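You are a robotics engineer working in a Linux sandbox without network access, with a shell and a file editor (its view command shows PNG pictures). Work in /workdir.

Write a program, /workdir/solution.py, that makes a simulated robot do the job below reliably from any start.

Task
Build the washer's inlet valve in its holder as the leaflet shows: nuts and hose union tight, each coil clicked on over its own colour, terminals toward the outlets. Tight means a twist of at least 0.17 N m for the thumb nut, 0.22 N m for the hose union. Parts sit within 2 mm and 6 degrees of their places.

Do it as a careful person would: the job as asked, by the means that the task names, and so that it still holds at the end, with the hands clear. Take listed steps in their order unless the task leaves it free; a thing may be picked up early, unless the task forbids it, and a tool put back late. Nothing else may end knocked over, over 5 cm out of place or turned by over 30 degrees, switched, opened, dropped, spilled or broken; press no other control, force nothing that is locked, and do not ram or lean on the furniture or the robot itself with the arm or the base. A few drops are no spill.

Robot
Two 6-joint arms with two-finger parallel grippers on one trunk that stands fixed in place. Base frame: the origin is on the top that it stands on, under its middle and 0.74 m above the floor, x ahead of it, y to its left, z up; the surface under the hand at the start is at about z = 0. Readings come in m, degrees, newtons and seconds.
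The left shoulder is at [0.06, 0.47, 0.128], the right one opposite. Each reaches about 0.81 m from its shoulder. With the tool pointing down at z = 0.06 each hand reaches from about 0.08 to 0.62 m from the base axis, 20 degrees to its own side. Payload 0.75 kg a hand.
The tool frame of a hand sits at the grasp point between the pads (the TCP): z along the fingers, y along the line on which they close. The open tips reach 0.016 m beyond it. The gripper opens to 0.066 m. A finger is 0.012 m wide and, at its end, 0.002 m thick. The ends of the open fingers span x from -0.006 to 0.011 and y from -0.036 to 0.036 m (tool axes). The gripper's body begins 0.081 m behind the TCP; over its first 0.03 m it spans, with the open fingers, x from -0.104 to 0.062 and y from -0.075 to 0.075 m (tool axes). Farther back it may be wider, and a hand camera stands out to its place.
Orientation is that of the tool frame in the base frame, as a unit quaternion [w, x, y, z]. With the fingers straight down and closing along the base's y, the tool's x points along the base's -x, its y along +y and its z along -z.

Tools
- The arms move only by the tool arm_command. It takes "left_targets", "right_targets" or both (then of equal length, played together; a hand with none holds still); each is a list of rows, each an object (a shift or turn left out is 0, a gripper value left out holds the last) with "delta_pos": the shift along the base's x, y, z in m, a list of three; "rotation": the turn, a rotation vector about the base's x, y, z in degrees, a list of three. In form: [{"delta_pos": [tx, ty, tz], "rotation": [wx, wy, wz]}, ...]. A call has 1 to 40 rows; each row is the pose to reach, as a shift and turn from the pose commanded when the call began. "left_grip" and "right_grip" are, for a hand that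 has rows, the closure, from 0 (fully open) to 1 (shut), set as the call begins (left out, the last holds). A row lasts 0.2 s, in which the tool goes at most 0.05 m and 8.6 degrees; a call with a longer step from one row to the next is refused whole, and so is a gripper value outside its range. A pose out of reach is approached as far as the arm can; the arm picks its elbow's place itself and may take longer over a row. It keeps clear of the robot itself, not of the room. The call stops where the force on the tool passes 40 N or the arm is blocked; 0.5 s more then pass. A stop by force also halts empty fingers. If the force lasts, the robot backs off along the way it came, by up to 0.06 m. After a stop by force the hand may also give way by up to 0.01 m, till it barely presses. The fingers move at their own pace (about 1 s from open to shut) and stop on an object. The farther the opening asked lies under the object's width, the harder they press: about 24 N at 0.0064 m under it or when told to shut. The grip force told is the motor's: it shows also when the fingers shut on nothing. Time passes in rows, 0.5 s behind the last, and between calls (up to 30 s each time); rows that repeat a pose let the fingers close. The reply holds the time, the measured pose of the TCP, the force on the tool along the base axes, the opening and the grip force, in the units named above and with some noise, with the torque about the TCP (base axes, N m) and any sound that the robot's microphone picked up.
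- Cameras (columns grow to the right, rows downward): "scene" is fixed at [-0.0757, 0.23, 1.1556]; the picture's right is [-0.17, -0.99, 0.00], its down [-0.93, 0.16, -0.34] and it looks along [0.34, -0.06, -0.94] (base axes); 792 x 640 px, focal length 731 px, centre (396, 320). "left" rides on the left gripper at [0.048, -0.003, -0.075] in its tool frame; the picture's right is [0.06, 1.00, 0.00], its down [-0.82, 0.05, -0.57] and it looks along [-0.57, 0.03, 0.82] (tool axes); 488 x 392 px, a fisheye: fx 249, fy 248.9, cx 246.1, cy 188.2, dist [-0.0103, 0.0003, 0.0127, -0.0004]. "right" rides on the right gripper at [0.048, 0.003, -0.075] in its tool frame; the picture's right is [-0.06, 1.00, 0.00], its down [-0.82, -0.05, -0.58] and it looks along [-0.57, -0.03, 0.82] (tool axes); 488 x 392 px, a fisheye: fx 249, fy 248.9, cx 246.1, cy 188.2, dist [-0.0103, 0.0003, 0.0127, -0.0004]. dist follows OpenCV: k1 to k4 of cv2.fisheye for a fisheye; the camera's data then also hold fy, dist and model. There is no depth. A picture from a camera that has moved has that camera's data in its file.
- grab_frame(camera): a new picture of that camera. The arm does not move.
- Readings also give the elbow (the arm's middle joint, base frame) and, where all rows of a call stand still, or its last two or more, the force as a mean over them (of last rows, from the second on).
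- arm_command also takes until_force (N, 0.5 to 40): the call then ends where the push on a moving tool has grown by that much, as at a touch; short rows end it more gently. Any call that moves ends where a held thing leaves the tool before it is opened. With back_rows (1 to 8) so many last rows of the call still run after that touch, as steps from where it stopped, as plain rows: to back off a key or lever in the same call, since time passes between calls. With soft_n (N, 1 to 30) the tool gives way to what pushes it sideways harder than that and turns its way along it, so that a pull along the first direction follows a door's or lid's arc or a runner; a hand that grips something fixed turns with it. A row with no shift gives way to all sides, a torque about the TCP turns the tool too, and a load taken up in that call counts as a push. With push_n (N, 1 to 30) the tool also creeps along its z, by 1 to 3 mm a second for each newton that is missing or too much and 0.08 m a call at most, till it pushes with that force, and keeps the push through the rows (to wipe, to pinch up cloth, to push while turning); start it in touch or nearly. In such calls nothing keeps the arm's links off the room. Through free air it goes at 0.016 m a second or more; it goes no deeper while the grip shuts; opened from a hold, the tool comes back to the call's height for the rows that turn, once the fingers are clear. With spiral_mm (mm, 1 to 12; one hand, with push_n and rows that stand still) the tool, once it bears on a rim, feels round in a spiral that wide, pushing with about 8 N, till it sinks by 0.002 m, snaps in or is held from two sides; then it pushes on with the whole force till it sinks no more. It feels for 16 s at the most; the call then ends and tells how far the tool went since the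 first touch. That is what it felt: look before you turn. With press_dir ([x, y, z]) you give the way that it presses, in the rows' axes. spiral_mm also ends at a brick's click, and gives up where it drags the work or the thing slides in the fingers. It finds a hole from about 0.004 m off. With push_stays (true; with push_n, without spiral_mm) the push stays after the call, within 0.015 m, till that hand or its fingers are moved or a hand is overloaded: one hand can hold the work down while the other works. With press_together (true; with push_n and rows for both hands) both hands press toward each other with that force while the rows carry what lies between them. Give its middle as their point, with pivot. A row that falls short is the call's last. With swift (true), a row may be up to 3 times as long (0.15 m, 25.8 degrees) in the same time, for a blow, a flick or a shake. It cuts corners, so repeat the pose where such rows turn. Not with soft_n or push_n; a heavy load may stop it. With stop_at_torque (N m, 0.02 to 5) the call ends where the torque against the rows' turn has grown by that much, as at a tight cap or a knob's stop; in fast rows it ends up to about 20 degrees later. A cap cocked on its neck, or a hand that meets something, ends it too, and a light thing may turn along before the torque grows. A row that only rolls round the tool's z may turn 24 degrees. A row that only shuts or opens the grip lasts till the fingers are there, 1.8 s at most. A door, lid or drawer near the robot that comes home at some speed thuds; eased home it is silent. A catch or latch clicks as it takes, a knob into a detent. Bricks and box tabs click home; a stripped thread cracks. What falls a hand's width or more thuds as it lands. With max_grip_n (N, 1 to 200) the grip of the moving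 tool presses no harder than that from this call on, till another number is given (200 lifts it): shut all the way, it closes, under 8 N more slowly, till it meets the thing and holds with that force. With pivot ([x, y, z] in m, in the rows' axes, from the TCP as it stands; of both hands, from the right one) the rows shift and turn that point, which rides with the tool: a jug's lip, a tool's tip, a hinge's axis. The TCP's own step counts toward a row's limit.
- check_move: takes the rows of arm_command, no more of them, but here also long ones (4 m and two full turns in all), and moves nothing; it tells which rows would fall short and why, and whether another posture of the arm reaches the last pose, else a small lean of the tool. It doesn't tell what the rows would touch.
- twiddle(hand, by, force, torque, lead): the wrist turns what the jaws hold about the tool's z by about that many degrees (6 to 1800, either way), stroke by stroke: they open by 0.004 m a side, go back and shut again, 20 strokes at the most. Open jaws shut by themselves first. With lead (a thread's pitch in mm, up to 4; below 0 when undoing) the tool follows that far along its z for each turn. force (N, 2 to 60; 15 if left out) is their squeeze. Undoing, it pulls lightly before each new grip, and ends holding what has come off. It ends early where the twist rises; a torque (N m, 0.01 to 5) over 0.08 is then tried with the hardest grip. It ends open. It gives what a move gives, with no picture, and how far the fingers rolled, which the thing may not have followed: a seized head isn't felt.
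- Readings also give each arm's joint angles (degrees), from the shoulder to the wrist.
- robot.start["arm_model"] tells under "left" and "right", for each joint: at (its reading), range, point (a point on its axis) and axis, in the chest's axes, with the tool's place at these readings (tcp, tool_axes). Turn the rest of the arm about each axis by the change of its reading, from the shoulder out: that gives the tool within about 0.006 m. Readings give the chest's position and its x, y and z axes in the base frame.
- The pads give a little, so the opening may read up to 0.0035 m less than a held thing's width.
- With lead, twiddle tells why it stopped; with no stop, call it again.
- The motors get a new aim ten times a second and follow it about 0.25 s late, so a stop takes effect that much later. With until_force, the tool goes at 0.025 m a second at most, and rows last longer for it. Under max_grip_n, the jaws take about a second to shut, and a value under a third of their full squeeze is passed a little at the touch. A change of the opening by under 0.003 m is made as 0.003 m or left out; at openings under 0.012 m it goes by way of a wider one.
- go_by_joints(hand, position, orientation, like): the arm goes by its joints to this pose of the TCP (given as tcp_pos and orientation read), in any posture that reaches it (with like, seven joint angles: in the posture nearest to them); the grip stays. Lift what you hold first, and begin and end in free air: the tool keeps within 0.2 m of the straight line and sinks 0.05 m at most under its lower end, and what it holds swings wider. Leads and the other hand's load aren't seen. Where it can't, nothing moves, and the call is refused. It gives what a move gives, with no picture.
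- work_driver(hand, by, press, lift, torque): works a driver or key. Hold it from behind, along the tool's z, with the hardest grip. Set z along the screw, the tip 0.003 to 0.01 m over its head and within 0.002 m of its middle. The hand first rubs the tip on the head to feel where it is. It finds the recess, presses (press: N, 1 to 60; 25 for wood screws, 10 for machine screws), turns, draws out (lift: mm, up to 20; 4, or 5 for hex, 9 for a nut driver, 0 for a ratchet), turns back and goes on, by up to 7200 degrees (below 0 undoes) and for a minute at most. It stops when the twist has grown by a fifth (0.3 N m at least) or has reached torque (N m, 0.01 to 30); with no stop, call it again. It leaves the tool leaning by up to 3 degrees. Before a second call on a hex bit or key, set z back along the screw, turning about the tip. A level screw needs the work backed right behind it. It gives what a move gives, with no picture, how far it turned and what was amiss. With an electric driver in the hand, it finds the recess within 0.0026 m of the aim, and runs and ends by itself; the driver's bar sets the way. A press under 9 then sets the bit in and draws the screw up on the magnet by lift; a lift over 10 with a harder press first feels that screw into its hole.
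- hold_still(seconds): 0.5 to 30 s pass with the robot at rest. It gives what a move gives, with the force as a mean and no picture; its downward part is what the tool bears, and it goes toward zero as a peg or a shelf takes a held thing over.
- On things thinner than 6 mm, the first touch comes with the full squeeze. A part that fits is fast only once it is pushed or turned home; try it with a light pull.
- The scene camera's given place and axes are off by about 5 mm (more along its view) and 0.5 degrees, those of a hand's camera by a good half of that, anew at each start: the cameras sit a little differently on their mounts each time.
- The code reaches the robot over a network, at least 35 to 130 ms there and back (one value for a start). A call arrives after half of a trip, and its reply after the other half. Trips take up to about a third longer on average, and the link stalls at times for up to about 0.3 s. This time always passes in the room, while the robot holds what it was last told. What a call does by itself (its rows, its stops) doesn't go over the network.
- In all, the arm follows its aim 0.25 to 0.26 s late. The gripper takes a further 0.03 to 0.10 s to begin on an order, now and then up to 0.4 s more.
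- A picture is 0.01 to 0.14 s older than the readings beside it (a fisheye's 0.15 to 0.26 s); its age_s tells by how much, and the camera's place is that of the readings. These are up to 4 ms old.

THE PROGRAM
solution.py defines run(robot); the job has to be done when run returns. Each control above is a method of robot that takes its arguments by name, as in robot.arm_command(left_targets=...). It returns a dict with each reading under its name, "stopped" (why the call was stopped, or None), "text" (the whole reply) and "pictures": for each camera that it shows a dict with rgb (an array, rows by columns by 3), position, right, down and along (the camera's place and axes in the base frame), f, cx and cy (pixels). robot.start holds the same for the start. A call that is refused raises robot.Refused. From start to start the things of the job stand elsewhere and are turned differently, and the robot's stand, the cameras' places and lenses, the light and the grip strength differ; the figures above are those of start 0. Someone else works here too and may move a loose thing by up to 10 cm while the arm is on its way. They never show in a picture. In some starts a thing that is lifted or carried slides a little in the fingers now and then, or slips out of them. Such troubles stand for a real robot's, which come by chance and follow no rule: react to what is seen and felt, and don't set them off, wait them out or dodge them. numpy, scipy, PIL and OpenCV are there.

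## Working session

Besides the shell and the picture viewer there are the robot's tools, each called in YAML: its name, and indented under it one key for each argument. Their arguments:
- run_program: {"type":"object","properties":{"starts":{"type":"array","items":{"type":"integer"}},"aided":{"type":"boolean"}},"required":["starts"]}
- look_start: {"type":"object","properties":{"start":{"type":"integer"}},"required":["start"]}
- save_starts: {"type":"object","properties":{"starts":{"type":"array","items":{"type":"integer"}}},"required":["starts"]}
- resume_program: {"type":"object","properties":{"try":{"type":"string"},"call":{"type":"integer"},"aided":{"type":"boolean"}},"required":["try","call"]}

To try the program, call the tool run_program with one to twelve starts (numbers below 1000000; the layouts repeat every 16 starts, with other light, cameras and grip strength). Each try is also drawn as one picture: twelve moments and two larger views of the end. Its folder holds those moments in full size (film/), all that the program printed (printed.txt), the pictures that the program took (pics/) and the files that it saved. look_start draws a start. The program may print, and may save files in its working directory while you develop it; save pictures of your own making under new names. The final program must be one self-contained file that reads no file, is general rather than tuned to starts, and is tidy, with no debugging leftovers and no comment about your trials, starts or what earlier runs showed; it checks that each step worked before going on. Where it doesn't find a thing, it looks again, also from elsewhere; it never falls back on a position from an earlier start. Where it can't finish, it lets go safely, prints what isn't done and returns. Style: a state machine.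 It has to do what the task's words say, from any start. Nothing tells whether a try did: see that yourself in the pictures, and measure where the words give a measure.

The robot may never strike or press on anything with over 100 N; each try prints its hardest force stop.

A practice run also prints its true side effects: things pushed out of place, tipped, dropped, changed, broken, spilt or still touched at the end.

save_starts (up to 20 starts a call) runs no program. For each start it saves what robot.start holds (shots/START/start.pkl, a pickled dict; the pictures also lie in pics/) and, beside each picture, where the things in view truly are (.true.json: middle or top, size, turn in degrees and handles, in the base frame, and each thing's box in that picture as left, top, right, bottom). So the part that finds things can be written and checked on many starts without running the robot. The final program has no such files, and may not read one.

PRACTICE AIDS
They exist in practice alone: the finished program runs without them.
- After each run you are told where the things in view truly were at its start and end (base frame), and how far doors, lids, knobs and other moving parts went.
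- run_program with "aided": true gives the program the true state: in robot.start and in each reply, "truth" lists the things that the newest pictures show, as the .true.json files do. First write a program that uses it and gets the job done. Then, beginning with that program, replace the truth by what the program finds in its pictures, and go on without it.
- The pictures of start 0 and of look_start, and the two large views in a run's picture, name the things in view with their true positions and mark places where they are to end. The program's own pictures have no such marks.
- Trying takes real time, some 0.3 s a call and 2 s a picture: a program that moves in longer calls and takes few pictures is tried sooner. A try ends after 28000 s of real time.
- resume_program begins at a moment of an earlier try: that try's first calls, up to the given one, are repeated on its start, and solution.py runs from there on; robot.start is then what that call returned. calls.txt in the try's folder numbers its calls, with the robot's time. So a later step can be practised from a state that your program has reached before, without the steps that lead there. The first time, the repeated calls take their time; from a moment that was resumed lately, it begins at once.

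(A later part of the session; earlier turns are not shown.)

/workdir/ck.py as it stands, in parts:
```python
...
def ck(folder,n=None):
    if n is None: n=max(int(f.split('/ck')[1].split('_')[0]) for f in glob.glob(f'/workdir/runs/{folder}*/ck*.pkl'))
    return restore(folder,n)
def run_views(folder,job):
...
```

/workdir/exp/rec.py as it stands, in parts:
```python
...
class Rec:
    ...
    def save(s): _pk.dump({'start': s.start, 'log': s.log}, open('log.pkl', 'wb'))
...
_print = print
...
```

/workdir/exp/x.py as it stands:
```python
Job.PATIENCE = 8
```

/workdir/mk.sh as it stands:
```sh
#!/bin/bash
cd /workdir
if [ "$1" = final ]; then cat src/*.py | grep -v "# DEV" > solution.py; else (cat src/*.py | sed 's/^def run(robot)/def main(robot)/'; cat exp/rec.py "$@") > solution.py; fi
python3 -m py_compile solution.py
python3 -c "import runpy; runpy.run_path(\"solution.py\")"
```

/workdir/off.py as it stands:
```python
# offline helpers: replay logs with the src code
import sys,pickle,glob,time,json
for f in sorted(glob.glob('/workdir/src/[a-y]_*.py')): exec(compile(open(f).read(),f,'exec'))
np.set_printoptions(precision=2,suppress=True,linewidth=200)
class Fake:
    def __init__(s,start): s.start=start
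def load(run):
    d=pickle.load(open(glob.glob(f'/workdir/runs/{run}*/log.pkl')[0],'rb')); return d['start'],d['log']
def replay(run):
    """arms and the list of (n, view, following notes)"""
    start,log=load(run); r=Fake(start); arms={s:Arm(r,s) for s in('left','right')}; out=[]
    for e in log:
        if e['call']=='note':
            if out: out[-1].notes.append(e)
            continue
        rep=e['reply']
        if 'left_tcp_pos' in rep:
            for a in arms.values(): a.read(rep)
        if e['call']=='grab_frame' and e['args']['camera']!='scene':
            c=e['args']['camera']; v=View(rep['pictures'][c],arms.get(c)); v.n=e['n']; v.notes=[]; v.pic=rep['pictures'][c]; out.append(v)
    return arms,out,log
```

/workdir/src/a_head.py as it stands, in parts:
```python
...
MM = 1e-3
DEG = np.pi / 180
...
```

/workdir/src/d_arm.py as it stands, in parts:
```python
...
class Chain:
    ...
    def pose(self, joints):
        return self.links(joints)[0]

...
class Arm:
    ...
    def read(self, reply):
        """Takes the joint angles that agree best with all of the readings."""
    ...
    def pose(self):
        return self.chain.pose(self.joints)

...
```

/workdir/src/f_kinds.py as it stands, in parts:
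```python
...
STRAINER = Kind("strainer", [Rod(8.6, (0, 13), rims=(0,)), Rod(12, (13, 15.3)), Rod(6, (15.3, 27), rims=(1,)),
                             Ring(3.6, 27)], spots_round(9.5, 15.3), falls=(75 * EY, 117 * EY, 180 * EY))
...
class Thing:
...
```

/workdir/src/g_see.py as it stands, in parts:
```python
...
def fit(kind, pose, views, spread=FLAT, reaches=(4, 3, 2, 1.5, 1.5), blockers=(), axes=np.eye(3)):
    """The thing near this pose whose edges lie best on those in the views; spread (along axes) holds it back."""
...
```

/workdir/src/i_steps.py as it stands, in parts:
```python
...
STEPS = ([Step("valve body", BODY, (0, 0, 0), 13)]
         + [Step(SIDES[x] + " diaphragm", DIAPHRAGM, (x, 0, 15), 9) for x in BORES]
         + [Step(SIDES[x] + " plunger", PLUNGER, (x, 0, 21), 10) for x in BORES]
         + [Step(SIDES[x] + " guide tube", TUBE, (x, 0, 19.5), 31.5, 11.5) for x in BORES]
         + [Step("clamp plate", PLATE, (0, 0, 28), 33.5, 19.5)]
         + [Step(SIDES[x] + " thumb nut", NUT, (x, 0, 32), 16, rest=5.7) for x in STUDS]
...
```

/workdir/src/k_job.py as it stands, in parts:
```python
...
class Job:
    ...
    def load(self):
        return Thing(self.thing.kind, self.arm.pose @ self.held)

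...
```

```bash
cd /workdir && for r in runs/034_* runs/033_start39* runs/032_start39*; do echo "#### $r"; awk '/== seal/{p=1} /== hose union/{p=0} p' $r/say.txt | cut -c1-170; done
```

```text
#### runs/034_start41
822/1474 == seal right 1.96 relay r 0.34 0.54 lean 0.001434 0 tilt 0.001434 0
826/1485 look seal [ 144.4 -135.    21.9] y75.0 s0.65 [-0.2 3.0 -0.0 | 0.0 0.0 0.0]
832/1492 gripped 2 0.0232 9.20 0.71 True [-0.2 0.2 0.0 | 0.0 -0.0 -0.0] [-0.2 -0.0 0.1 | 0.0 -1.1 0.0]
836/1500 in hand 0.77 0.77 0.0232 [-0.3 -0.0 0.7 | 0.0 -0.4 0.0] [-0.3 -0.0 0.7 | 0.0 -0.4 0.0]
840/1507 down [0.2 -0.3 0.2 | -0.4 -0.1 1.4] [0.3, 0.4, 0.0]
845/1514 relayed seal [162.2  58.4  -0. ] y90.9 s0.83 [0.2 0.4 -0.0 | -0.0 -0.0 0.0]
845/1514 == seal left 1.71  r 0.42 0.48 lean 0.001847 0.09581 tilt 0.001847 0.09581
849/1527 look seal [162.6  58.6  -0. ] y-89.1 s0.80 [0.4 0.2 -0.0 | 0.0 -0.0 0.0]
853/1531 gripped 0 0.0213 2.30 0.67 True [0.2 -0.1 -0.0 | 0.0 0.0 -0.0] [-0.3 0.0 0.6 | 0.0 -0.6 0.0]
857/1539 in hand 0.65 0.65 0.0213 [-0.1 0.1 0.6 | 0.0 1.0 0.0] [-0.1 0.1 0.6 | 0.0 1.0 0.0]
857/1539 body 0.73 [-0.3 0.4 -0.0 | 0.0 -0.0 -0.2]
859/1542 hover 1 [0.4 -0.5 15.6 | -0.2 -0.4 0.1]
860/1544 dip [-0.4 0.2 10.6 | 0.3 0.1 0.0] [-3.8, 4.6, -0.7]
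864/1551 down [1.3 -1.3 5.8 | -0.4 -0.5 0.1] [-2.5, 3.5, 5.3]
865/1552 hover 0 [0.3 -0.4 8.9 | -0.0 -0.2 0.1]
867/1556 dip [0.8 -0.7 6.3 | 0.2 -0.1 0.1] [-2.3, 2.7, 6.3]
870/1561 down [1.8 -1.9 6.5 | -0.5 -0.6 0.3] [-2.9, 2.7, 3.4]
874/1566 hover 3 [0.4 -0.3 7.7 | 0.0 -0.1 0.3]
876/1570 dip [0.4 -0.2 6.8 | 0.0 -0.1 0.7] [-3.3, 3.5, -0.8]
879/1575 down [1.1 -0.9 6.4 | -0.5 -0.5 0.4] [2.0, -0.8, 3.1]
882/1579 hover 2 [0.2 -0.3 10.9 | -0.5 -0.5 0.8]
884/1582 dip [0.5 -0.3 6.4 | -0.1 -0.3 1.4] [0.7, -0.1, 4.9]
887/1588 down [1.1 -1.2 6.3 | -0.7 -0.1 0.7] [-2.0, 2.2, 7.6]
887/1588 !! seal: it does not go in
891/1593 in hand 0.14 0.41 0.0227 [-0.0 -0.0 0.3 | -0.0 0.3 0.0] [2.3 0.0 -0.5 | 0.0 21.6 -0.0]
891/1593 body 0.74 [0.4 0.1 -0.0 | 0.0 -0.0 -0.1]
893/1597 hover 1 [0.5 -0.4 16.6 | -0.4 -0.0 0.2]
894/1599 dip [-0.1 -0.4 9.8 | 0.2 0.4 0.2] [-2.7, 5.1, -0.5]
898/1606 down [1.8 -3.6 6.1 | -0.8 -0.7 0.3] [-4.7, 6.8, 3.3]
903/1612 hover 4 [0.4 -0.5 8.3 | -0.3 -0.3 0.9]
905/1616 dip [1.2 -0.2 6.4 | -0.3 -0.2 1.4] [-3.2, 4.3, -0.1]
908/1621 down [2.1 -1.0 5.8 | -0.8 -0.7 0.6] [1.1, -2.3, 4.9]
916/1631 hover 7 [-0.1 -0.9 9.4 | -0.4 -0.2 1.2]
918/1635 dip [-0.1 -0.6 7.4 | -0.1 -0.0 1.5] [0.2, -0.8, 3.0]
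921/1640 down [0.6 -1.1 6.5 | -0.5 -0.2 0.6] [2.2, -4.6, 2.3]
928/1649 hover 6 [0.5 -0.2 10.9 | -0.4 -0.0 1.4]
929/1650 dip [1.2 -0.9 6.3 | 0.0 0.3 1.4] [-1.0, 1.8, 1.3]
931/1654 down [2.9 -3.7 6.0 | -0.4 -0.6 0.5] [-7.5, 8.5, 2.9]
931/1654 !! seal: it does not go in
935/1663 in hand 0.10 0.26 0.0227 [0.2 0.0 0.0 | 0.0 0.0 0.0] [1.9 -0.0 6.1 | 0.0 22.2 -0.0]
937/1667 down [-0.8 -1.4 -0.6 | 0.0 -0.3 0.2] [-2.6, 0.7, 1.1]
942/1674 relayed seal [402.8 394.6  -0. ] y0.0 s0.25 [0.8 0.6 -0.0 | -0.0 -0.0 0.0]
942/1674 !! seal: it is not where it was set down
957/1702    cand seal [397.7 392.5  -0.1] y-0.0 s0.84 0.89 [1.95 0.82 0.4 ]
957/1702 found seal [397.7 392.5  -0.1] y-0.0 s0.84
957/1702 == seal left 1.74  r 0.35 0.48 lean 0.002544 0.09425 tilt 0.002544 0.09425
960/1710 look seal [397.7 392.6  -0.2] y-15.0 s0.81 [-0.0 0.1 -0.1 | 0.0 -0.0 0.0]
967/1719 gripped 3 0.0216 2.00 0.69 True [0.2 -0.1 -0.0 | -0.0 -0.0 -0.0] [-0.6 0.0 1.0 | 0.0 -1.6 -0.0]
971/1729 in hand 0.53 0.58 0.0216 [0.1 -0.0 -0.4 | -0.0 -0.2 -0.0] [-1.2 0.1 1.7 | 0.0 -12.0 0.0]
971/1729 body 0.55 [-0.1 -0.6 0.0 | 0.0 0.0 -0.1]
976/1736 hover 4 [0.5 0.1 15.1 | 0.1 -0.0 -0.1]
977/1738 dip [0.8 -0.6 10.3 | 0.4 0.3 -0.1] [1.9, -2.0, 0.0]
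982/1746 down [0.3 -0.3 -0.9 | 0.1 -0.0 0.0] [-4.7, 6.2, 2.4]
988/1754 placed 0.70 0.57 [0.6 0.1 1.0 | 0.4 2.2 0.0] [1.77 0.68 0.34]
#### runs/034_start42
749/1341 == seal right 2.55 relay r 0.23 0.47 lean 0.004194 0 tilt 0.004194 0
753/1352 look seal [ 169.8 -271.3   21.8] y75.0 s0.76 [-0.4 -2.8 -0.1 | 0.0 0.0 0.0]
760/1360 gripped 3 0.023 8.30 0.70 True [-0.1 0.7 -0.0 | 0.0 -0.0 0.0] [-0.4 0.0 0.5 | -0.0 -1.9 0.0]
764/1368 in hand 0.72 0.72 0.023 [-0.2 0.0 0.2 | 0.0 -0.1 0.0] [-0.2 0.0 0.2 | 0.0 -0.1 0.0]
766/1372 down [1.2 -2.1 -0.6 | -0.2 -0.3 0.4] [-0.5, -4.6, -1.1]
771/1380 relayed seal [102.8  -3.6  -0. ] y135.3 s0.81 [0.8 -1.6 -0.0 | -0.0 -0.0 0.0]
771/1380 == seal left 1.91  r 0.48 0.43 lean 0.0006391 0.12 tilt 0.0006391 0.12
775/1394 look seal [103.4  -3.   -0. ] y-29.7 s0.83 [0.6 0.6 0.0 | -0.0 -0.0 0.0]
779/1399 gripped 0 0.0202 3.30 0.75 True [-0.0 0.1 -0.0 | 0.0 0.0 -0.0] [-0.7 0.0 1.4 | 0.0 -1.4 0.0]
783/1406 in hand 0.67 0.67 0.0202 [-0.2 0.0 0.3 | -0.0 -0.6 -0.0] [-0.2 0.0 0.3 | -0.0 -0.6 -0.0]
783/1406 body 0.74 [-0.0 -0.0 -0.0 | -0.0 0.0 -0.2]
785/1410 hover 1 [-0.0 -0.1 15.2 | -0.2 0.0 0.1]
786/1411 dip [0.1 1.0 11.1 | 0.5 0.2 0.0] [1.0, -2.2, 0.8]
791/1420 down [1.1 0.2 -0.4 | 0.1 -0.2 -0.0] [-1.6, 3.4, 6.5]
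797/1427 placed 0.64 0.56 [0.4 0.9 2.2 | -0.3 -0.7 0.0] [1.57 0.52 0.21]
#### runs/034_start43
729/1330 == seal right 2.21  r 0.19 0.52 lean 0.00133 0.03829 tilt 0.00133 0.03829
733/1342 look seal [  35.6 -283.7   22. ] y90.0 s0.62 [-0.2 -4.3 -0.0 | 0.0 -0.0 -0.0]
737/1346 gripped 0 0.023 10.90 0.75 True [-0.3 0.5 -0.0 | 0.0 -0.0 -0.0] [-0.4 -0.0 0.6 | 0.0 -1.1 0.0]
741/1354 in hand 0.62 0.62 0.023 [-0.1 -0.1 0.1 | -0.0 -0.2 0.0] [-0.1 -0.1 0.1 | -0.0 -0.2 0.0]
741/1354 body 0.65 [-0.5 -0.0 -0.0 | 0.0 -0.0 -0.0]
746/1361 hover 4 [0.1 0.2 14.8 | 0.3 -0.1 0.8]
747/1363 dip [0.3 -0.6 10.4 | -0.3 -0.0 0.9] [-0.3, 0.4, 1.3]
752/1371 down [0.3 0.0 0.2 | -0.1 -0.1 0.1] [-1.7, -4.3, 5.0]
758/1379 placed 0.52 0.30 [0.4 -0.5 -0.5 | -2.4 -2.0 -0.0] [1.7  0.48 0.2 ]
#### runs/034_start54
937/1682 == seal right 2.03 relay r 0.21 0.47 lean 0.00184 8.538e-07 tilt 0.00184 8.538e-07
941/1693 look seal [ 134.6 -271.    21.7] y60.0 s0.43 [-1.7 -1.7 0.0 | 0.0 -0.0 0.0]
945/1697 gripped 0 0.0232 15.00 0.67 True [-0.0 0.6 -0.0 | 0.0 -0.0 -0.0] [-0.4 0.0 0.5 | 0.0 -1.4 -0.0]
949/1705 in hand 0.72 0.72 0.023 [0.0 0.0 -0.1 | -0.0 0.1 -0.0] [0.0 0.0 -0.1 | -0.0 0.1 -0.0]
951/1709 down [0.6 0.8 -0.6 | 0.2 -0.0 0.5] [-0.4, 0.5, 5.7]
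956/1716 relayed seal [126.4  -1.2  -0. ] y89.3 s0.84 [0.4 0.8 -0.0 | -0.0 -0.0 -0.0]
956/1716 == seal left 1.71  r 0.48 0.46 lean 0.001565 0.0632 tilt 0.001565 0.0632
960/1729 look seal [127.   -0.8  -0. ] y-90.7 s0.76 [0.6 0.4 -0.0 | 0.0 -0.0 0.0]
966/1736 gripped 2 0.0204 2.40 0.63 True [0.0 -0.5 -0.0 | 0.0 0.0 -0.0] [-0.2 0.0 0.4 | 0.0 -0.2 0.0]
970/1744 in hand 0.59 0.62 0.0204 [-0.2 0.0 0.9 | -0.0 1.8 -0.0] [-1.8 0.1 3.8 | 0.0 -12.0 0.0]
970/1744 body 0.59 [0.1 -0.4 -0.0 | 0.0 -0.0 0.0]
971/1746 hover 0 [0.5 -0.2 14.9 | -0.1 -0.1 0.2]
972/1748 dip [0.0 0.2 11.6 | 0.5 0.2 0.2] [-3.6, 5.7, -0.6]
976/1755 down [1.5 -1.9 5.7 | -0.3 -0.0 0.4] [-4.6, 5.0, 1.9]
978/1758 hover 1 [0.1 0.2 7.2 | 0.3 0.0 0.0]
980/1761 dip [-0.1 0.3 5.9 | 0.7 0.1 -0.0] [-2.5, 2.6, 1.4]
983/1766 down [0.9 -1.8 5.5 | -0.4 -0.2 0.6] [-2.5, 3.8, 2.5]
986/1770 hover 2 [0.5 -0.1 8.3 | 0.1 0.0 1.1]
988/1774 dip [1.1 -0.7 5.6 | 0.6 0.3 1.4] [-2.7, 5.1, 2.9]
991/1779 down [1.5 -2.3 5.5 | -0.7 -0.5 1.0] [-2.6, 4.0, 1.0]
996/1785 hover 4 [0.5 -0.5 9.3 | -0.4 -0.4 0.8]
998/1789 dip [-0.1 -0.9 5.7 | 0.1 -0.1 1.0] [-1.6, 3.3, 5.1]
1001/1794 down [0.6 -1.8 3.8 | -0.4 -0.1 0.6] [-3.7, 8.0, 3.2]
1001/1794 !! seal: it does not go in
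1005/1799 in hand 0.15 0.29 0.0228 [0.1 0.1 -0.1 | 0.0 -0.5 0.0] [2.3 0.0 -0.7 | -0.0 22.6 0.0]
1005/1799 body 0.59 [-0.0 0.4 -0.0 | 0.0 -0.0 0.0]
1008/1804 hover 2 [-0.1 -0.0 15.9 | -0.2 -0.3 0.4]
1010/1807 dip [0.0 -0.0 12.4 | 0.1 -0.1 0.4] [-1.9, 2.4, 4.5]
1015/1816 down [0.4 -1.4 3.4 | -0.7 -0.1 0.3] [-2.4, 3.1, 4.5]
1021/1824 hover 5 [0.5 -0.8 6.7 | -0.3 -0.2 0.8]
1023/1827 dip [0.6 0.2 3.0 | 0.1 -0.1 0.8] [-0.6, 0.6, 3.6]
1026/1832 down [0.7 -0.1 3.0 | -0.6 -0.2 0.4] [0.1, -0.5, 4.8]
1029/1836 hover 2 [0.5 0.0 5.4 | 0.0 -0.4 0.2]
1031/1840 dip [1.0 -1.3 3.2 | 0.1 -0.4 0.2] [1.4, -1.4, 2.8]
1034/1845 down [1.2 -1.8 3.0 | -0.8 -0.3 -0.0] [-2.1, 3.0, 4.5]
1040/1852 placed 0.22 0.34 [0.2 -0.2 4.4 | 1.0 0.0 0.0] [1.91 0.78 0.43]
1052/1876 placed 0.27 0.41 [-0.1 0.1 8.1 | -3.0 -1.8 0.0] [1.98 0.84 0.43]
1052/1876 !! seal: it does not sit right
1061/1890 tamped False [1.3 -1.8 7.9 | -0.5 -0.4 0.4]
1065/1895 placed 0.38 0.40 [-0.0 -0.1 0.3 | -0.2 -0.5 0.0] [1.81 0.74 0.38]
#### runs/033_start39
759/1276 == seal right 2.63 relay r 0.31 0.48 lean 0.0009437 1.207e-06 tilt 0.0009437 1.207e-06
763/1287 look seal [ 165.8 -176.6   21.8] y60.0 s0.75 [-0.6 0.9 -0.2 | -0.0 0.0 -0.0]
768/1292 gripped 1 0.0228 9.10 0.27 False [0.2 0.4 0.0 | 0.0 -0.0 0.0] [-0.3 0.0 -0.5 | 0.0 -2.0 0.0]
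772/1301 in hand 0.47 0.60 0.0228 [-0.3 0.1 -0.3 | 0.0 -2.4 0.0] [-1.5 0.1 1.3 | 0.0 -10.4 0.0]
775/1306 down [-0.4 0.5 -0.3 | 0.0 -0.0 0.6] [-0.8, 3.1, 4.0]
780/1313 relayed seal [148.2  -1.1  -0. ] y135.5 s0.78 [-1.8 0.9 -0.0 | -0.0 -0.0 0.0]
780/1313 == seal left 1.96  r 0.48 0.45 lean 0.001124 0.06913 tilt 0.001124 0.06913
784/1327 look seal [148.6  -1.3  -0.1] y-134.5 s0.71 [0.4 -0.2 -0.0 | 0.0 -0.0 0.0]
790/1334 gripped 2 0.0213 1.40 0.63 True [-0.1 -0.2 -0.0 | 0.0 -0.0 -0.0] [-0.1 0.0 0.3 | -0.0 -0.1 0.0]
794/1342 in hand 0.63 0.63 0.0213 [-0.2 0.1 0.6 | -0.0 1.1 -0.0] [-0.2 0.1 0.6 | -0.0 1.1 -0.0]
794/1342 body 0.61 [0.7 -0.6 -0.0 | -0.0 0.0 -0.3]
796/1345 hover 1 [0.1 -0.0 15.8 | -0.1 -0.2 0.4]
797/1347 dip [-0.1 1.0 10.5 | 0.7 0.1 0.6] [-4.5, 6.0, -1.2]
802/1355 down [1.0 -1.0 -0.1 | -0.2 -0.1 0.2] [-4.0, 5.3, 4.3]
808/1362 placed 0.70 0.70 [-0.2 0.4 2.3 | 0.6 -0.9 0.0] [1.9  0.61 0.24]
#### runs/032_start39
812/1351 == seal right 2.61 relay r 0.31 0.48 lean 0.0009511 0 tilt 0.0009511 0
816/1363 look seal [ 166.2 -176.1   21.9] y60.0 s0.25 [-0.1 1.3 -0.0 | -0.0 0.0 -0.0] 0.22
816/1363 !! seal: it is no longer where it was
831/1390    cand seal [ 165.2 -174.2   21.9] y-0.0 s0.70 0.70 [2.12 0.83 0.35]
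831/1390 found seal [ 165.2 -174.2   21.9] y-0.0 s0.70
831/1390 == seal right 1.98 relay r 0.31 0.49 lean 0.001849 0 tilt 0.001849 0
834/1399 look seal [ 165.3 -174.3   21.9] y75.0 s0.71 [0.1 -0.1 -0.0 | -0.0 0.0 0.0] 0.64
838/1403 gripped 0 0.0231 9.90 0.67 [0.1 0.2 0.3 | 0.2 0.1 0.3] [-0.1 0.0 -0.0 | 0.0 -1.0 -0.0]
841/1406 in hand 0.64 0.0231 [-0.0 -0.0 0.0 | -0.0 0.2 0.0]
844/1411 in hand 0.75 0.0231 [-0.2 0.0 0.4 | -0.0 -0.4 -0.0]
849/1420 down [0.5 -0.6 -0.3 | -0.0 -0.1 0.7] [-0.4, 1.3, 6.8]
854/1427 relayed seal [137.6   9.2  -0. ] y90.6 s0.79 [-0.4 -0.8 -0.0 | -0.0 -0.0 0.0]
854/1427 == seal left 1.73  r 0.47 0.45 lean 0.0009121 0.08398 tilt 0.0009121 0.08398
858/1440 look seal [138.    9.6  -0.1] y-44.4 s0.75 [0.5 0.4 -0.0 | 0.0 -0.0 0.0] 0.78
863/1445 !! seal: the fingers did not get it
878/1475    cand seal [138.5   9.3  -0.1] y-0.0 s0.83 0.89 [2.12 0.77 0.36]
878/1475 found seal [138.5   9.3  -0.1] y-0.0 s0.83
878/1475 == seal left 1.73  r 0.47 0.45 lean 0.001913 0.08398 tilt 0.001913 0.08398
881/1482 look seal [138.6   9.4  -0.1] y-45.0 s0.81 [0.2 0.1 -0.0 | 0.0 -0.0 -0.0] 0.80
886/1488 !! seal: the fingers did not get it
901/1517    cand seal [138.7   8.9  -0.1] y-0.0 s0.85 0.89 [2.07 0.74 0.34]
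901/1517 found seal [138.7   8.9  -0.1] y-0.0 s0.85
901/1517 == seal left 1.73  r 0.47 0.45 lean 0.002931 0.08398 tilt 0.002931 0.08398
904/1526 look seal [139.2   8.9  -0.1] y-45.0 s0.77 [0.5 0.1 -0.0 | 0.0 -0.0 0.0] 0.77
908/1530 !! seal: the fingers did not get it
923/1559    cand seal [138.6   8.8  -0. ] y-0.0 s0.83 0.89 [2.01 0.69 0.31]
923/1559 found seal [138.6   8.8  -0. ] y-0.0 s0.83
923/1559 == seal left 1.74  r 0.47 0.45 lean 0.002068 0.08398 tilt 0.002068 0.08398
926/1567 look seal [138.8   8.9  -0.1] y-45.0 s0.75 [0.2 0.1 -0.0 | 0.0 -0.0 0.0] 0.78
931/1572 !! seal: the fingers did not get it
946/1602    cand seal [138.3   8.8  -0. ] y-0.0 s0.82 0.89 [2.14 0.75 0.35]
946/1602 found seal [138.3   8.8  -0. ] y-0.0 s0.82
946/1602 == seal left 1.73  r 0.47 0.45 lean 0.001764 0.08398 tilt 0.001764 0.08398
949/1610 look seal [138.3   9.2  -0.1] y-45.0 s0.76 [0.0 0.4 -0.1 | 0.0 0.0 0.0] 0.82
954/1615 !! seal: the fingers did not get it
969/1644    cand seal [137.6   8.   -0.1] y-0.0 s0.81 0.89 [2.04 0.75 0.33]
969/1644 found seal [137.6   8.   -0.1] y-0.0 s0.81
969/1644 == seal left 1.73  r 0.47 0.45 lean 0.001868 0.08398 tilt 0.001868 0.08398
972/1654 look seal [138.    8.   -0.1] y-90.0 s0.79 [0.5 0.1 -0.0 | 0.0 -0.0 0.0] 0.80
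976/1658 !! seal: the fingers did not get it
991/1686    cand seal [137.2   6.8  -0. ] y-0.0 s0.84 0.89 [2.1  0.73 0.33]
991/1686 found seal [137.2   6.8  -0. ] y-0.0 s0.84
991/1686 == seal left 1.73  r 0.47 0.45 lean 0.002733 0.08398 tilt 0.002733 0.08398
994/1696 look seal [137.4   6.9  -0.1] y-90.0 s0.78 [0.2 0.0 -0.0 | 0.0 -0.0 0.0] 0.76
1000/1702 gripped 2 0.0207 2.70 0.59 [-1.1 0.2 -0.4 | -0.3 -0.3 0.0] [-0.4 -0.1 0.9 | -0.0 -0.5 0.0]
1003/1705 in hand 0.57 0.0207 [0.2 -0.0 -0.6 | -0.0 -0.6 0.0]
1006/1710 !! seal: it slipped out of the fingers
1128/1928    cand seal [522.7 316.9  22. ] y-0.0 s0.46 0.22 [1.27 0.83 0.52]
1128/1928 found seal [522.7 316.9  22. ] y-0.0 s0.46
1128/1928 == seal left 5.94  r 0.49 0.45 lean 0.001325 0.08398 tilt 0.001325 0.08398
1132/1956 look seal [521.  316.5  22. ] y-105.0 s0.08 [-1.7 -0.3 0.0 | -0.0 0.0 -0.0] 0.08525
1132/1956 !! seal: it is no longer where it was
1147/1981    cand seal [588.3 446.4   0. ] y-0.0 s0.46 0.36 [1.   0.59 0.38]
1147/1981 found seal [588.3 446.4   0. ] y-0.0 s0.46
1147/1981 == seal left 14.67 relay r 0.53 0.35 lean 15.00 15.00 tilt 0.0007623 0
1149/2004 !! seal: the left arm was stopped: stopped in row 7 (left hand): the force on the tool passed its limit at 40 N (the readings are from after the stop); the comm
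1152/2008 !! Not done: seal, hose union, middle coil, left coil, right coil
```

```bash
cd /workdir && cat show.py tc.py ds.py ed.py | head -150; ls runs | tail -30; df -h . | tail -1
```

```text
# show.py run n1 n2 ... : pictures taken at (or just before) these call numbers
import sys,glob,pickle
from PIL import Image,ImageDraw
import numpy as np
d=pickle.load(open(glob.glob(f'/workdir/runs/{sys.argv[1]}*/log.pkl')[0],'rb'))
P=[(e['n'],list(e['reply']['pictures'].values())[0]['rgb']) for e in d['log'] if e['call']=='grab_frame']
args=sys.argv[2:]; crop=None
if args[0]=='c': crop=(144,40,344,240); args=args[1:]
if args[0]=='C': crop=(94,20,394,320); args=args[1:]
ns=[]
for a in args:
    if '-' in a: lo,hi=map(int,a.split('-')); ns+=[n for n,_ in P if lo<=n<=hi]
    else: ns.append(int(a))
ims=[]
for n in ns:
    k,rgb=[p for p in P if p[0]<=n][-1]; im=Image.fromarray(rgb)
    if crop: im=im.crop(crop).resize((390,390),Image.BICUBIC)
    ImageDraw.Draw(im).text((3,3),str(k),fill='yellow'); ims.append(im)
cols=min(len(ims),5 if crop else 4); w=max(i.width for i in ims);h=max(i.height for i in ims); W=Image.new('RGB',(w*cols,h*((len(ims)+cols-1)//cols)))
for k,i in enumerate(ims): W.paste(i,((k%cols)*w,(k//cols)*h))
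W.save('/workdir/v/m.png')
# tc.py RUN n_ck n1 n2 : believed load pose vs seat, call by call, with truth
exec(open('/workdir/ds.py').read())
run=sys.argv[1]; c,n1,n2=map(int,sys.argv[2:5])
start,log=load(run); job,_=ck(run,c); a=job.arm; G=gauge(run,log); seat=job.seat()@job.turned; held=job.held
for e in log:
    if n1<=e['n']<=n2 and e['call']!='note':
        r=e['reply']
        if a.side+'_tcp_pos' in r:
            a.read(r); P=a.pose@held; x=true_near(r.get('truth',[]),job.thing,mid(job.thing,P)); rows=e['args'].get(a.side+'_targets',[])
            _print(e['n'],e['call'][:4],len(rows),(np.array(rows[-1]['delta_pos'])*1000).round(1) if rows else '',_fmt(seat.way_to(P)),a.force,a.opening,'true',x and ((G(x['centre'])-mid(job.thing,seat))*1000).round(1),x and x.get('tilt'),x and x.get('turn_deg',x.get('yaw')),(r['stopped'] or '')[:20])
# builds v/checks.pkl : for each check, the job state and its views
exec(open('/workdir/hh.py').read().split("if __name__")[0])
def dataset(runs,state):
    for run in runs:
        C=cks(run); job0,_=ck(run,[n for n,s in C if s=='choose'][0]); VV=run_views(run,job0); start,log=load(run); E={e['n']:e for e in log if e['call']!='note'}
        for (n,s),(m,_) in zip(C,C[1:]+[(9999,0)]):
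            if s==state:
                job,_=ck(run,n); V=[(k,v) for k,v in VV.items() if n<k<=m]
                if V: yield run,n,job,[v for k,v in V],[E[k]['reply'].get('truth',[]) for k,v in V]
def looks(runs):
    """(run,n,job at carry,views of the choose/take state before it)"""
    for run in runs:
        C=cks(run); job0,_=ck(run,[n for n,s in C if s=='choose'][0]); VV=run_views(run,job0)
        for (n,s),(m,t) in zip(C,C[1:]):
            if t=='carry' and s=='choose':
                job,_=ck(run,m); V=[v for k,v in VV.items() if n<k<=m]
                if V: yield run,m,job,V
def edit(f,*pairs):
    s=open(f).read()
    for a,b in pairs:
        if isinstance(a,tuple):
            i=s.index(a[0]); j=s.index(a[1],i); s=s[:i]+b+s[j:]
        else:
            assert a in s,(f,a); s=s.replace(a,b)
    open(f,'w').write(s)
026_start32
026_start33
026_start34
026_start35
026_start36
026_start37
027_start32
027_start33
027_start34
027_start35
028_start32
028_start33
028_start34
028_start35
029_start34
030_start34
031_start17
031_start18
032_start38
032_start39
032_start40
032_start41
033_start38
033_start39
033_start40
033_start41
034_start41
034_start42
034_start43
034_start54
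/dev/vda        252G   10G   72G  13% /
```

```bash
cd /workdir && ./mk.sh exp/x.py && python3 tc.py 034_start42 783 783 792 2>&1 | cut -c1-170; python3 tc.py 034_start41 971 971 983 | cut -c1-170;  python3 tc.py 034_start41 857 857 866 | cut -c1-170; python3 tc.py 034_start54 970 970 978 | cut -c1-170; python3 tc.py 033_start39 794 794 803 | cut -c1-170
```

```text
784 arm_ 6 [-0.6  0.9 -8.4] [-0.4 0.0 15.1 | -0.2 0.1 0.1] [-0.8, -0.3, -0.3] 0.0202 true [-1.  -0.3 15.3] 0 -48.0 
785 arm_ 3 [ 0.7 -0.1 -0.1] [-0.0 -0.1 15.2 | -0.2 0.0 0.1] [0.9, -1.6, 0.6] 0.0202 true [ 0.  -0.3 15.3] 0 -48.0 
786 arm_ 5 [-0.2  0.5 -6.4] [0.1 1.0 11.1 | 0.5 0.2 0.0] [1.0, -2.2, 0.8] 0.0206 true [ 0.   0.7 11.3] 1 -49.0 
787 arm_ 6 [ 0.3 -0.6 -4.6] [-0.1 0.8 3.8 | 0.4 0.1 -0.0] [0.0, 2.0, 0.7] 0.023 true [0.  0.7 4.3] 1 -49.0 
788 arm_ 6 [ 0.  -0.1 -6.1] [1.0 -0.0 0.1 | 0.0 -0.2 -0.0] [0.7, -1.7, 2.0] 0.023 true [ 1.  -0.3  0.3] 0 -49.0 
789 arm_ 5 [-0. -0.  0.] [1.1 -0.2 0.0 | -0.1 -0.2 0.0] [1.9, -3.3, 2.7] 0.023 true [ 1.  -0.3  0.3] 0 -49.0 
790 arm_ 5 [ 0.8  0.2 -1.7] [1.1 0.2 0.1 | 0.0 -0.2 -0.0] [-2.6, 3.0, 1.0] 0.023 true [1.  0.7 0.3] 0 -49.0 
791 arm_ 5 [-0.2  0.3 -3.5] [1.1 0.2 -0.4 | 0.1 -0.2 -0.0] [-1.6, 3.4, 6.5] 0.0234 true [1.  0.7 0.3] 0 -49.0 
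792 arm_ 3 [ 0.3 -0.4  6.7] [1.1 0.2 -0.4 | 0.2 -0.3 -0.1] [-0.1, -0.2, 0.1] 0.0234 true [1.  0.7 0.3] 0 -49.0 
972 arm_ 6 [-0.2 -0.6 -8.4] [0.2 1.4 14.3 | 0.4 0.0 -0.1] [0.0, 0.1, 0.0] 0.0216 true [-0.2  1.7 14.4] 1 -90.0 
973 arm_ 3 [ 0.1 -1.2  1.2] [-0.5 -0.7 14.6 | -0.1 0.2 -0.1] [-1.1, 0.6, -1.8] 0.0216 true [-1.1 -0.3 14.4] 1 -90.0 
974 arm_ 3 [ 0.3  0.2 -0.4] [-0.4 -0.8 14.8 | -0.2 0.2 -0.1] [-0.9, 0.0, -0.3] 0.0216 true [-1.1 -0.3 14.4] 1 -90.0 
975 arm_ 3 [0.5 0.2 0.1] [0.5 0.3 14.9 | 0.1 -0.0 -0.1] [-1.8, 2.6, -1.9] 0.0216 true [-0.1 -0.3 15.4] 1 -90.0 
976 arm_ 3 [-0.3  0.1  0.1] [0.5 0.1 15.1 | 0.1 -0.0 -0.1] [-1.3, 2.3, -1.4] 0.0216 true [-0.1 -0.3 15.4] 1 -90.0 
977 arm_ 5 [-0.4 -0.  -6.3] [0.8 -0.6 10.3 | 0.4 0.3 -0.1] [1.9, -2.0, 0.0] 0.0216 true [ 0.9 -0.3 11.4] 4 -89.0 
978 arm_ 6 [-0.  -0.6 -5.3] [0.9 -0.8 3.4 | -0.0 -0.1 -0.1] [-0.7, -1.8, -1.2] 0.0232 true [ 0.9 -1.3  4.4] 5 -90.0 
979 arm_ 6 [ 0.1 -0.1 -5.3] [1.4 -1.4 0.0 | -0.3 -0.4 -0.0] [-0.8, -0.1, 0.7] 0.0232 true [ 0.9 -1.3  1.4] 2 -90.0 
980 arm_ 5 [ 0.  0. -0.] [0.0 0.1 -0.6 | -0.0 -0.1 -0.0] [-2.0, 2.9, -1.5] 0.0232 true [-0.1 -0.3  1.4] 0 -89.0 
981 arm_ 5 [-0.2  0.4 -2.5] [-0.1 0.2 -0.8 | 0.1 0.0 0.0] [-1.7, 3.1, -0.5] 0.0232 true [-0.2  0.7  0.4] 0 -89.0 
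982 arm_ 5 [-0.2  0.3 -3.9] [0.3 -0.3 -0.9 | 0.1 -0.0 0.0] [-4.7, 6.2, 2.4] 0.0232 true [-0.1 -0.3  0.4] 0 -89.0 
983 arm_ 3 [ 0.7 -0.9  7.5] [0.3 -0.3 -0.8 | 0.1 -0.0 0.0] [-1.6, 2.3, -0.8] 0.0232 true [-0.1 -0.3  0.4] 0 -89.0 
858 arm_ 6 [-0.5  0.4 -8.4] [-1.0 1.1 15.3 | 0.2 -0.0 0.1] [-1.5, 1.0, -0.9] 0.0213 true [-0.8  0.9 15.4] 0 -50.0 
859 arm_ 3 [ 1.1 -0.8 -0. ] [0.4 -0.5 15.6 | -0.2 -0.4 0.1] [0.1, -0.7, 0.8] 0.0213 true [ 0.2 -0.  15.4] 0 -50.0 
860 arm_ 5 [-0.   0.3 -6.7] [-0.4 0.2 10.6 | 0.3 0.1 0.0] [-3.8, 4.6, -0.7] 0.0224 true [-0.8 -0.1 10.4] 10 -47.0 
861 arm_ 6 [ 0.2 -0.2 -4.9] [0.5 -0.8 6.2 | -0.5 -0.2 0.1] [-2.0, 2.2, 0.2] 0.0227 true [ 0.2 -0.   6.4] 22 -45.0 
862 arm_ 6 [ 0.1 -0.1 -4.4] [1.2 -1.3 5.9 | -0.5 -0.6 -0.0] [1.0, -1.7, 9.3] 0.0227 true [ 1.2 -1.   6.4] 22 -45.0 
863 arm_ 5 [ 0.7 -0.8  3. ] [1.2 -1.3 5.9 | -0.5 -0.6 0.1] [-3.6, 2.7, 1.5] 0.0227 true [ 1.2 -1.   6.4] 22 -45.0 
864 arm_ 5 [-0.2  0.2 -3.9] [1.3 -1.3 5.8 | -0.4 -0.5 0.1] [-2.5, 3.5, 5.3] 0.0227 true [ 1.2 -1.   6.4] 22 -45.0 
865 arm_ 5 [-0.7  0.7 10.6] [0.3 -0.4 8.9 | -0.0 -0.2 0.1] [1.2, -0.7, -0.4] 0.0227 true [ 0.2 -0.   9.4] 21 -45.0 
866 arm_ 5 [-0.1 -0.  -6.9] [0.9 -0.8 7.0 | 0.1 -0.1 0.1] [1.6, -1.8, 4.6] 0.0227 true [ 0.2 -1.   8.4] 27 -44.0 
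971 arm_ 6 [ 0.5 -0.9 -7.7] [0.5 -0.2 14.9 | -0.1 -0.1 0.2] [2.8, -4.3, 0.2] 0.0204 true [ 0.7 -0.  15.2] 0 -65.0 
972 arm_ 5 [ 0.1  0.4 -6.3] [0.0 0.2 11.6 | 0.5 0.2 0.2] [-3.6, 5.7, -0.6] 0.0204 true [-0.3 -0.  12.2] 1 -65.0 
973 arm_ 6 [-0.1 -0.4 -4.2] [1.2 -1.4 8.1 | -0.2 -0.2 0.2] [0.3, -0.9, 1.6] 0.0228 true [ 0.7 -1.  10.2] 18 -68.0 
974 arm_ 6 [ 0.  -0.1 -3.4] [1.4 -1.6 6.0 | -0.3 -0.4 0.3] [3.3, -4.7, 6.7] 0.0229 true [ 0.7 -1.   7.2] 36 -72.0 
975 arm_ 6 [ 0.  -0.  -2.2] [1.4 -1.9 5.7 | -0.6 -0.2 0.3] [-2.9, 2.8, 4.3] 0.0229 true [ 0.7 -1.   7.2] 36 -73.0 
976 arm_ 5 [ 1.2 -1.3  3. ] [1.5 -1.9 5.7 | -0.3 -0.0 0.4] [-4.6, 5.0, 1.9] 0.0229 true [ 1.7 -2.   7.2] 37 -73.0 
977 arm_ 5 [-1.3  1.5  6.8] [-0.2 0.4 7.1 | 0.4 0.1 0.1] [0.0, -1.0, -2.0] 0.0229 true [-0.3  1.   9.2] 37 -73.0 
978 arm_ 3 [ 0.3 -0.3  0.2] [0.1 0.2 7.2 | 0.3 0.0 0.0] [4.0, -5.2, 0.1] 0.0229 true [-0.3 -0.   9.2] 37 -73.0 
795 arm_ 6 [ 0.3 -0.2 -8.9] [-0.4 -0.0 15.8 | -0.1 -0.1 0.0] [0.0, 0.2, -0.2] 0.0213 true [-0.3 -0.2 16.2] 0 75.0 
796 arm_ 3 [ 0.3 -0.4  0.1] [0.1 -0.0 15.8 | -0.1 -0.2 0.4] [1.4, -1.7, 0.1] 0.0213 true [-0.3 -0.2 16.2] 0 75.0 
797 arm_ 5 [ 0.4  0.9 -7.2] [-0.1 1.0 10.5 | 0.7 0.1 0.6] [-4.5, 6.0, -1.2] 0.0228 true [-0.3  0.8 11.2] 4 75.0 
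798 arm_ 6 [ 0.3 -0.7 -5.1] [1.1 -0.9 4.7 | 0.0 -0.2 -0.1] [1.0, -0.8, -0.1] 0.0228 true [ 0.7 -1.2  5.2] 5 74.0 
799 arm_ 6 [ 0.  -0.1 -5.4] [0.8 -1.0 0.2 | -0.4 -0.2 0.1] [0.8, -3.4, 4.1] 0.0228 true [ 0.7 -1.2  0.2] 0 75.0 
800 arm_ 5 [-0. -0.  0.] [0.8 -1.0 0.2 | -0.3 -0.2 0.0] [0.9, -1.4, 2.6] 0.0228 true [ 0.7 -1.2  0.2] 0 75.0 
801 arm_ 5 [ 0.6 -0.5 -1.6] [0.9 -1.0 0.2 | -0.3 -0.2 0.2] [-2.2, 3.3, 2.2] 0.0228 true [ 0.7 -1.2  0.2] 0 75.0 
802 arm_ 5 [-0.2  0.3 -3.7] [1.0 -1.0 -0.1 | -0.2 -0.1 0.2] [-4.0, 5.3, 4.3] 0.0228 true [ 0.7 -1.2  0.2] 0 75.0 
803 arm_ 3 [ 0.6 -0.7  7.2] [0.8 -0.2 0.2 | 0.1 -0.0 0.2] [0.4, -1.3, -0.3] 0.0228 true [ 0.7 -0.2  1.2] 0 75.0 
```

```bash
cd /workdir && for r in runs/034_* runs/033_start39* runs/032_start39*; do echo "#### $r"; awk '/== strainer/{p=1} /== seal/{p=0} p' $r/say.txt | grep -E "placed|down|body" | cut -c1-170; done; python3 show.py 034_start41 c 857 891 971 988 && cp v/m.png v/m1.png; python3 show.py 034_start54 c 970 1005 1040 1065 && python3 -c "
from PIL import Image
a,b=Image.open('/workdir/v/m1.png'),Image.open('/workdir/v/m.png')
W=Image.new('RGB',(a.width,a.height*2));W.paste(a,(0,0));W.paste(b,(0,a.height));W.save('/workdir/v/m.png')"
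```

```text
#### runs/034_start41
797/1438 body 0.78 [-0.7 -0.2 -0.0 | -0.0 -0.0 0.1]
816/1466 down [-0.9 0.9 0.9 | 0.1 0.1 0.0] [-3.9, 4.7, 0.6]
822/1474 placed 0.72 0.69 [-0.4 0.5 -1.4 | 0.8 -0.4 -0.0] [0.41 0.63 1.11]
#### runs/034_start42
734/1319 body 0.59 [-0.4 -0.4 -0.0 | -0.0 -0.0 -0.3]
743/1334 down [0.2 0.3 -0.0 | -0.0 -0.0 -0.1] [-1.7, 2.2, 6.7]
749/1341 placed 0.74 0.72 [0.7 0.8 -0.7 | 0.4 -1.6 -0.0] [0.27 0.46 1.  ]
#### runs/034_start43
711/1304 body 0.58 [0.0 -0.5 -0.0 | -0.0 -0.0 -0.2]
723/1323 down [0.9 -0.7 -0.0 | -0.2 -0.0 0.2] [-0.9, -1.4, 9.0]
729/1330 placed 0.65 0.63 [0.6 -0.8 -0.0 | 0.3 -0.3 -0.0] [0.25 0.42 0.93]
#### runs/034_start54
912/1645 body 0.50 [0.3 -1.1 -0.0 | 0.0 -0.0 0.1]
931/1675 down [-0.1 -0.1 0.4 | -0.2 -0.2 1.1] [-0.7, 2.6, 3.3]
937/1682 placed 0.67 0.59 [0.0 0.4 -0.9 | 1.4 0.3 -0.0] [0.31 0.49 1.03]
#### runs/033_start39
747/1260 body 0.70 [-0.3 0.2 -0.0 | -0.0 0.0 0.1]
753/1269 down [0.8 -1.9 0.4 | -0.1 -0.1 0.4] [-2.7, 4.6, 0.3]
759/1276 placed 0.32 0.62 [0.8 -0.9 1.6 | 1.4 0.3 0.0] [0.35 0.54 1.12]
#### runs/032_start39
796/1330 body 0.74 [-0.1 -0.5 0.0 | -0.0 -0.0 0.6]
806/1344 down [0.1 0.6 0.1 | 0.3 -0.2 0.5] [-2.5, 3.2, 2.3]
812/1351 placed 0.73 [-0.2 0.5 -0.1 | 0.9 0.4 0.0]
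```

View /workdir/v/m.png

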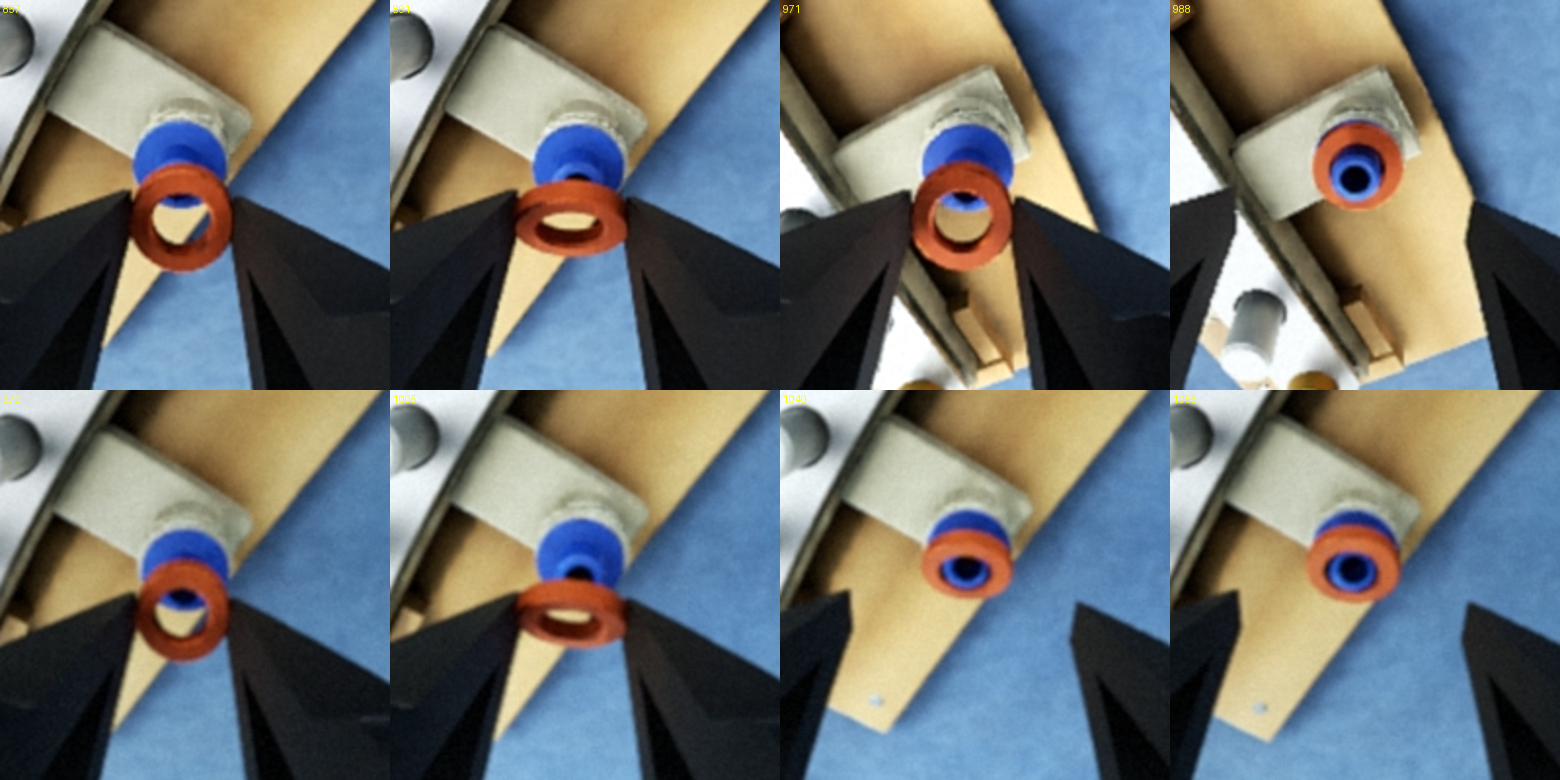

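```bash
cd /workdir && cat hh.py | head -50; cat > t9.py <<'E'
exec(open('/workdir/ds.py').read())
for run,c,dip in (('034_start41',857,860),('034_start41',971,977),('034_start42',783,786),('034_start43',741,747),('034_start54',970,972),('033_start39',794,797)):
    start,log=load(run); job,_=ck(run,c); a=job.arm; VV=run_views(run,job); v=VV[c]
    seat=job.seat(); R=v.tool.R; held=job.held; ld=Thing(job.thing.kind,v.tool@held)
    st=job.built[-1]; nominal=job.built[0].pose@STEPS[13].seat
    s=fit(STRAINER,nominal,[v],np.array([1*MM,1*MM,.1*MM,.1*DEG,.1*DEG,1]),(2,1.5,1.5),[ld])
    s2=fit(job.load_kind,ld.pose,[v],np.array([2*MM,2*MM,.1*MM,.1*DEG,.1*DEG,1]),(2,1.5,1.5))
    E={e['n']:e for e in log if e['call']!='note'}
    out=[]
    for n in (dip-1,dip,dip+1):
        a.read(E[n]['reply']); out.append((((a.pose@held).p-seat.p)@R*1000).round(1))
    _print(run,c,'x',R[:2,0].round(2),'strainer',((s.pose.p-nominal.p)@R*1000).round(2),round(s.support,2),'ring',((s2.pose.p-ld.pose.p)@R*1000).round(2),round(s2.support,2),*out)
E
python3 t9.py
```

```text
# hh.py RUN: error of the believed in-hand place (tool axes, mm) at each carry / put_in / later checkpoint, against the truth
exec(open('/workdir/off.py').read()); exec(open('/workdir/ck.py').read().replace('from off import *',''))
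NAME={'body':'valve body','strainer':'inlet strainer','seal':'seal ring'}
MID={'body':(0,19.3,24),'thumb nut':(0,0,8),'diaphragm':(0,0,8),'plunger':(0,0,15),'guide tube':(0,0,21),'clamp plate':(0,0,2),'strainer':(0,0,14),'seal':(0,0,2.5),'hose union':(0,0,21),'coil':(0,-4,13)}
def cks(run): return sorted((int(f.split('/ck')[1].split('_')[0]),f.split('/ck')[1].split('_',1)[1][:-4]) for f in glob.glob(f'/workdir/runs/{run}*/ck*.pkl'))
def mid(t,pose=None): return (pose or t.pose)(np.array(MID[t.kind.name])*MM)
def true_near(T,t,p):
    c=[x for x in T if NAME.get(t.kind.name,t.kind.name) in x['name'] and 'block' not in x['name']]
    return min(c,key=lambda x:np.linalg.norm(x['centre']-p)) if c else None
def gauge(run,log):
    n=[n for n,s in cks(run) if s=='choose'][0]; job,_=ck(run,n); T={tuple(t['centre']):t for e in log if e['n']<=n and e['call']!='note' for t in e['reply'].get('truth',[])}.values(); A,B=[],[]
    for t in job.room.things:
        if t.kind.name in MID and t.kind is not BODY:
            x=true_near(T,t,mid(t))
            if x and np.linalg.norm(x['centre']-mid(t))<.015: A.append(x['centre'][:2]); B.append(mid(t)[:2])
    A,B=np.array(A)@(1,1j),np.array(B)@(1,1j); w=np.vdot(A-A.mean(),B-B.mean()); w/=abs(w)
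    return lambda c:(lambda z:np.array([z.real,z.imag,c[2]]))((c[0]+1j*c[1]-A.mean())*w+B.mean())
if __name__=='__main__':
  run=sys.argv[1]; start,log=load(run); G=gauge(run,log); E={e['n']:e for e in log if e['call']!='note'}; C=cks(run)
  for i,(n,s) in enumerate(C):
    if s in('carry','put_in','set_down'):
        job,_=ck(run,n); a=job.arm; out=[]
        for k in ([n-1,n] if s=='carry' else [n]):
            r=E[k]['reply']
            if k<n and 'left_tcp_pos' not in r: r={**E[k-1]['reply'],**r}
            if k<n or 'left_tcp_pos' in r: a.read(r)
            p=mid(job.thing,a.pose@job.held); x=true_near(r.get('truth',[]),job.thing,p)
            out.append(str((a.pose.R.T@(G(x['centre'])-p)*1000).round(1))+(' t%d'%x.get('tilt',0)) if x else '-')
        _print(('\n%d %-12s %s '%(n,job.thing.kind.name,a.side[0]) if s=='carry' else '')+' '.join(out),end=' ')
  _print()
034_start41 857 x [-0.52  0.85] strainer [ 0.35 -0.12  0.  ] 0.7 ring [-0.02  0.23  0.01] 0.42 [ -0.6   0.  -15.6] [  0.3  -0.2 -10.6] [-1.   0.  -6.2]
034_start41 971 x [0.5  0.87] strainer [-0.27  0.8   0.01] 0.7 ring [-0.17 -0.02  0.01] 0.47 [  0.3   0.5 -15.1] [ -0.2   1.  -10.3] [-0.2  1.2 -3.4]
034_start42 783 x [-0.27  0.96] strainer [0.47 0.63 0.  ] 0.58 ring [-0.05 -0.13  0.  ] 0.45 [ -0.1   0.  -15.2] [  0.9   0.4 -11.1] [ 0.7  0.1 -3.8]
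034_start43 741 x [-0.22 -0.97] strainer [ 0.13 -0.62  0.  ] 0.66 ring [-0.04 -0.11  0.01] 0.62 [ -0.3  -0.1 -14.8] [  0.5  -0.5 -10.4] [-1.1  0.1 -4.4]
034_start54 970 x [-0.5   0.86] strainer [-0.18  0.14  0.  ] 0.6 ring [-0.01  0.21  0.  ] 0.29 [ -0.4   0.3 -14.9] [  0.2   0.1 -11.6] [-1.8  0.3 -8.1]
033_start39 794 x [-0.51  0.86] strainer [-0.6   0.12  0.01] 0.62 ring [ 0.04 -0.27  0.01] 0.42 [ -0.2   0.1 -15.8] [  0.9   0.4 -10.5] [-1.3  0.5 -4.7]
```

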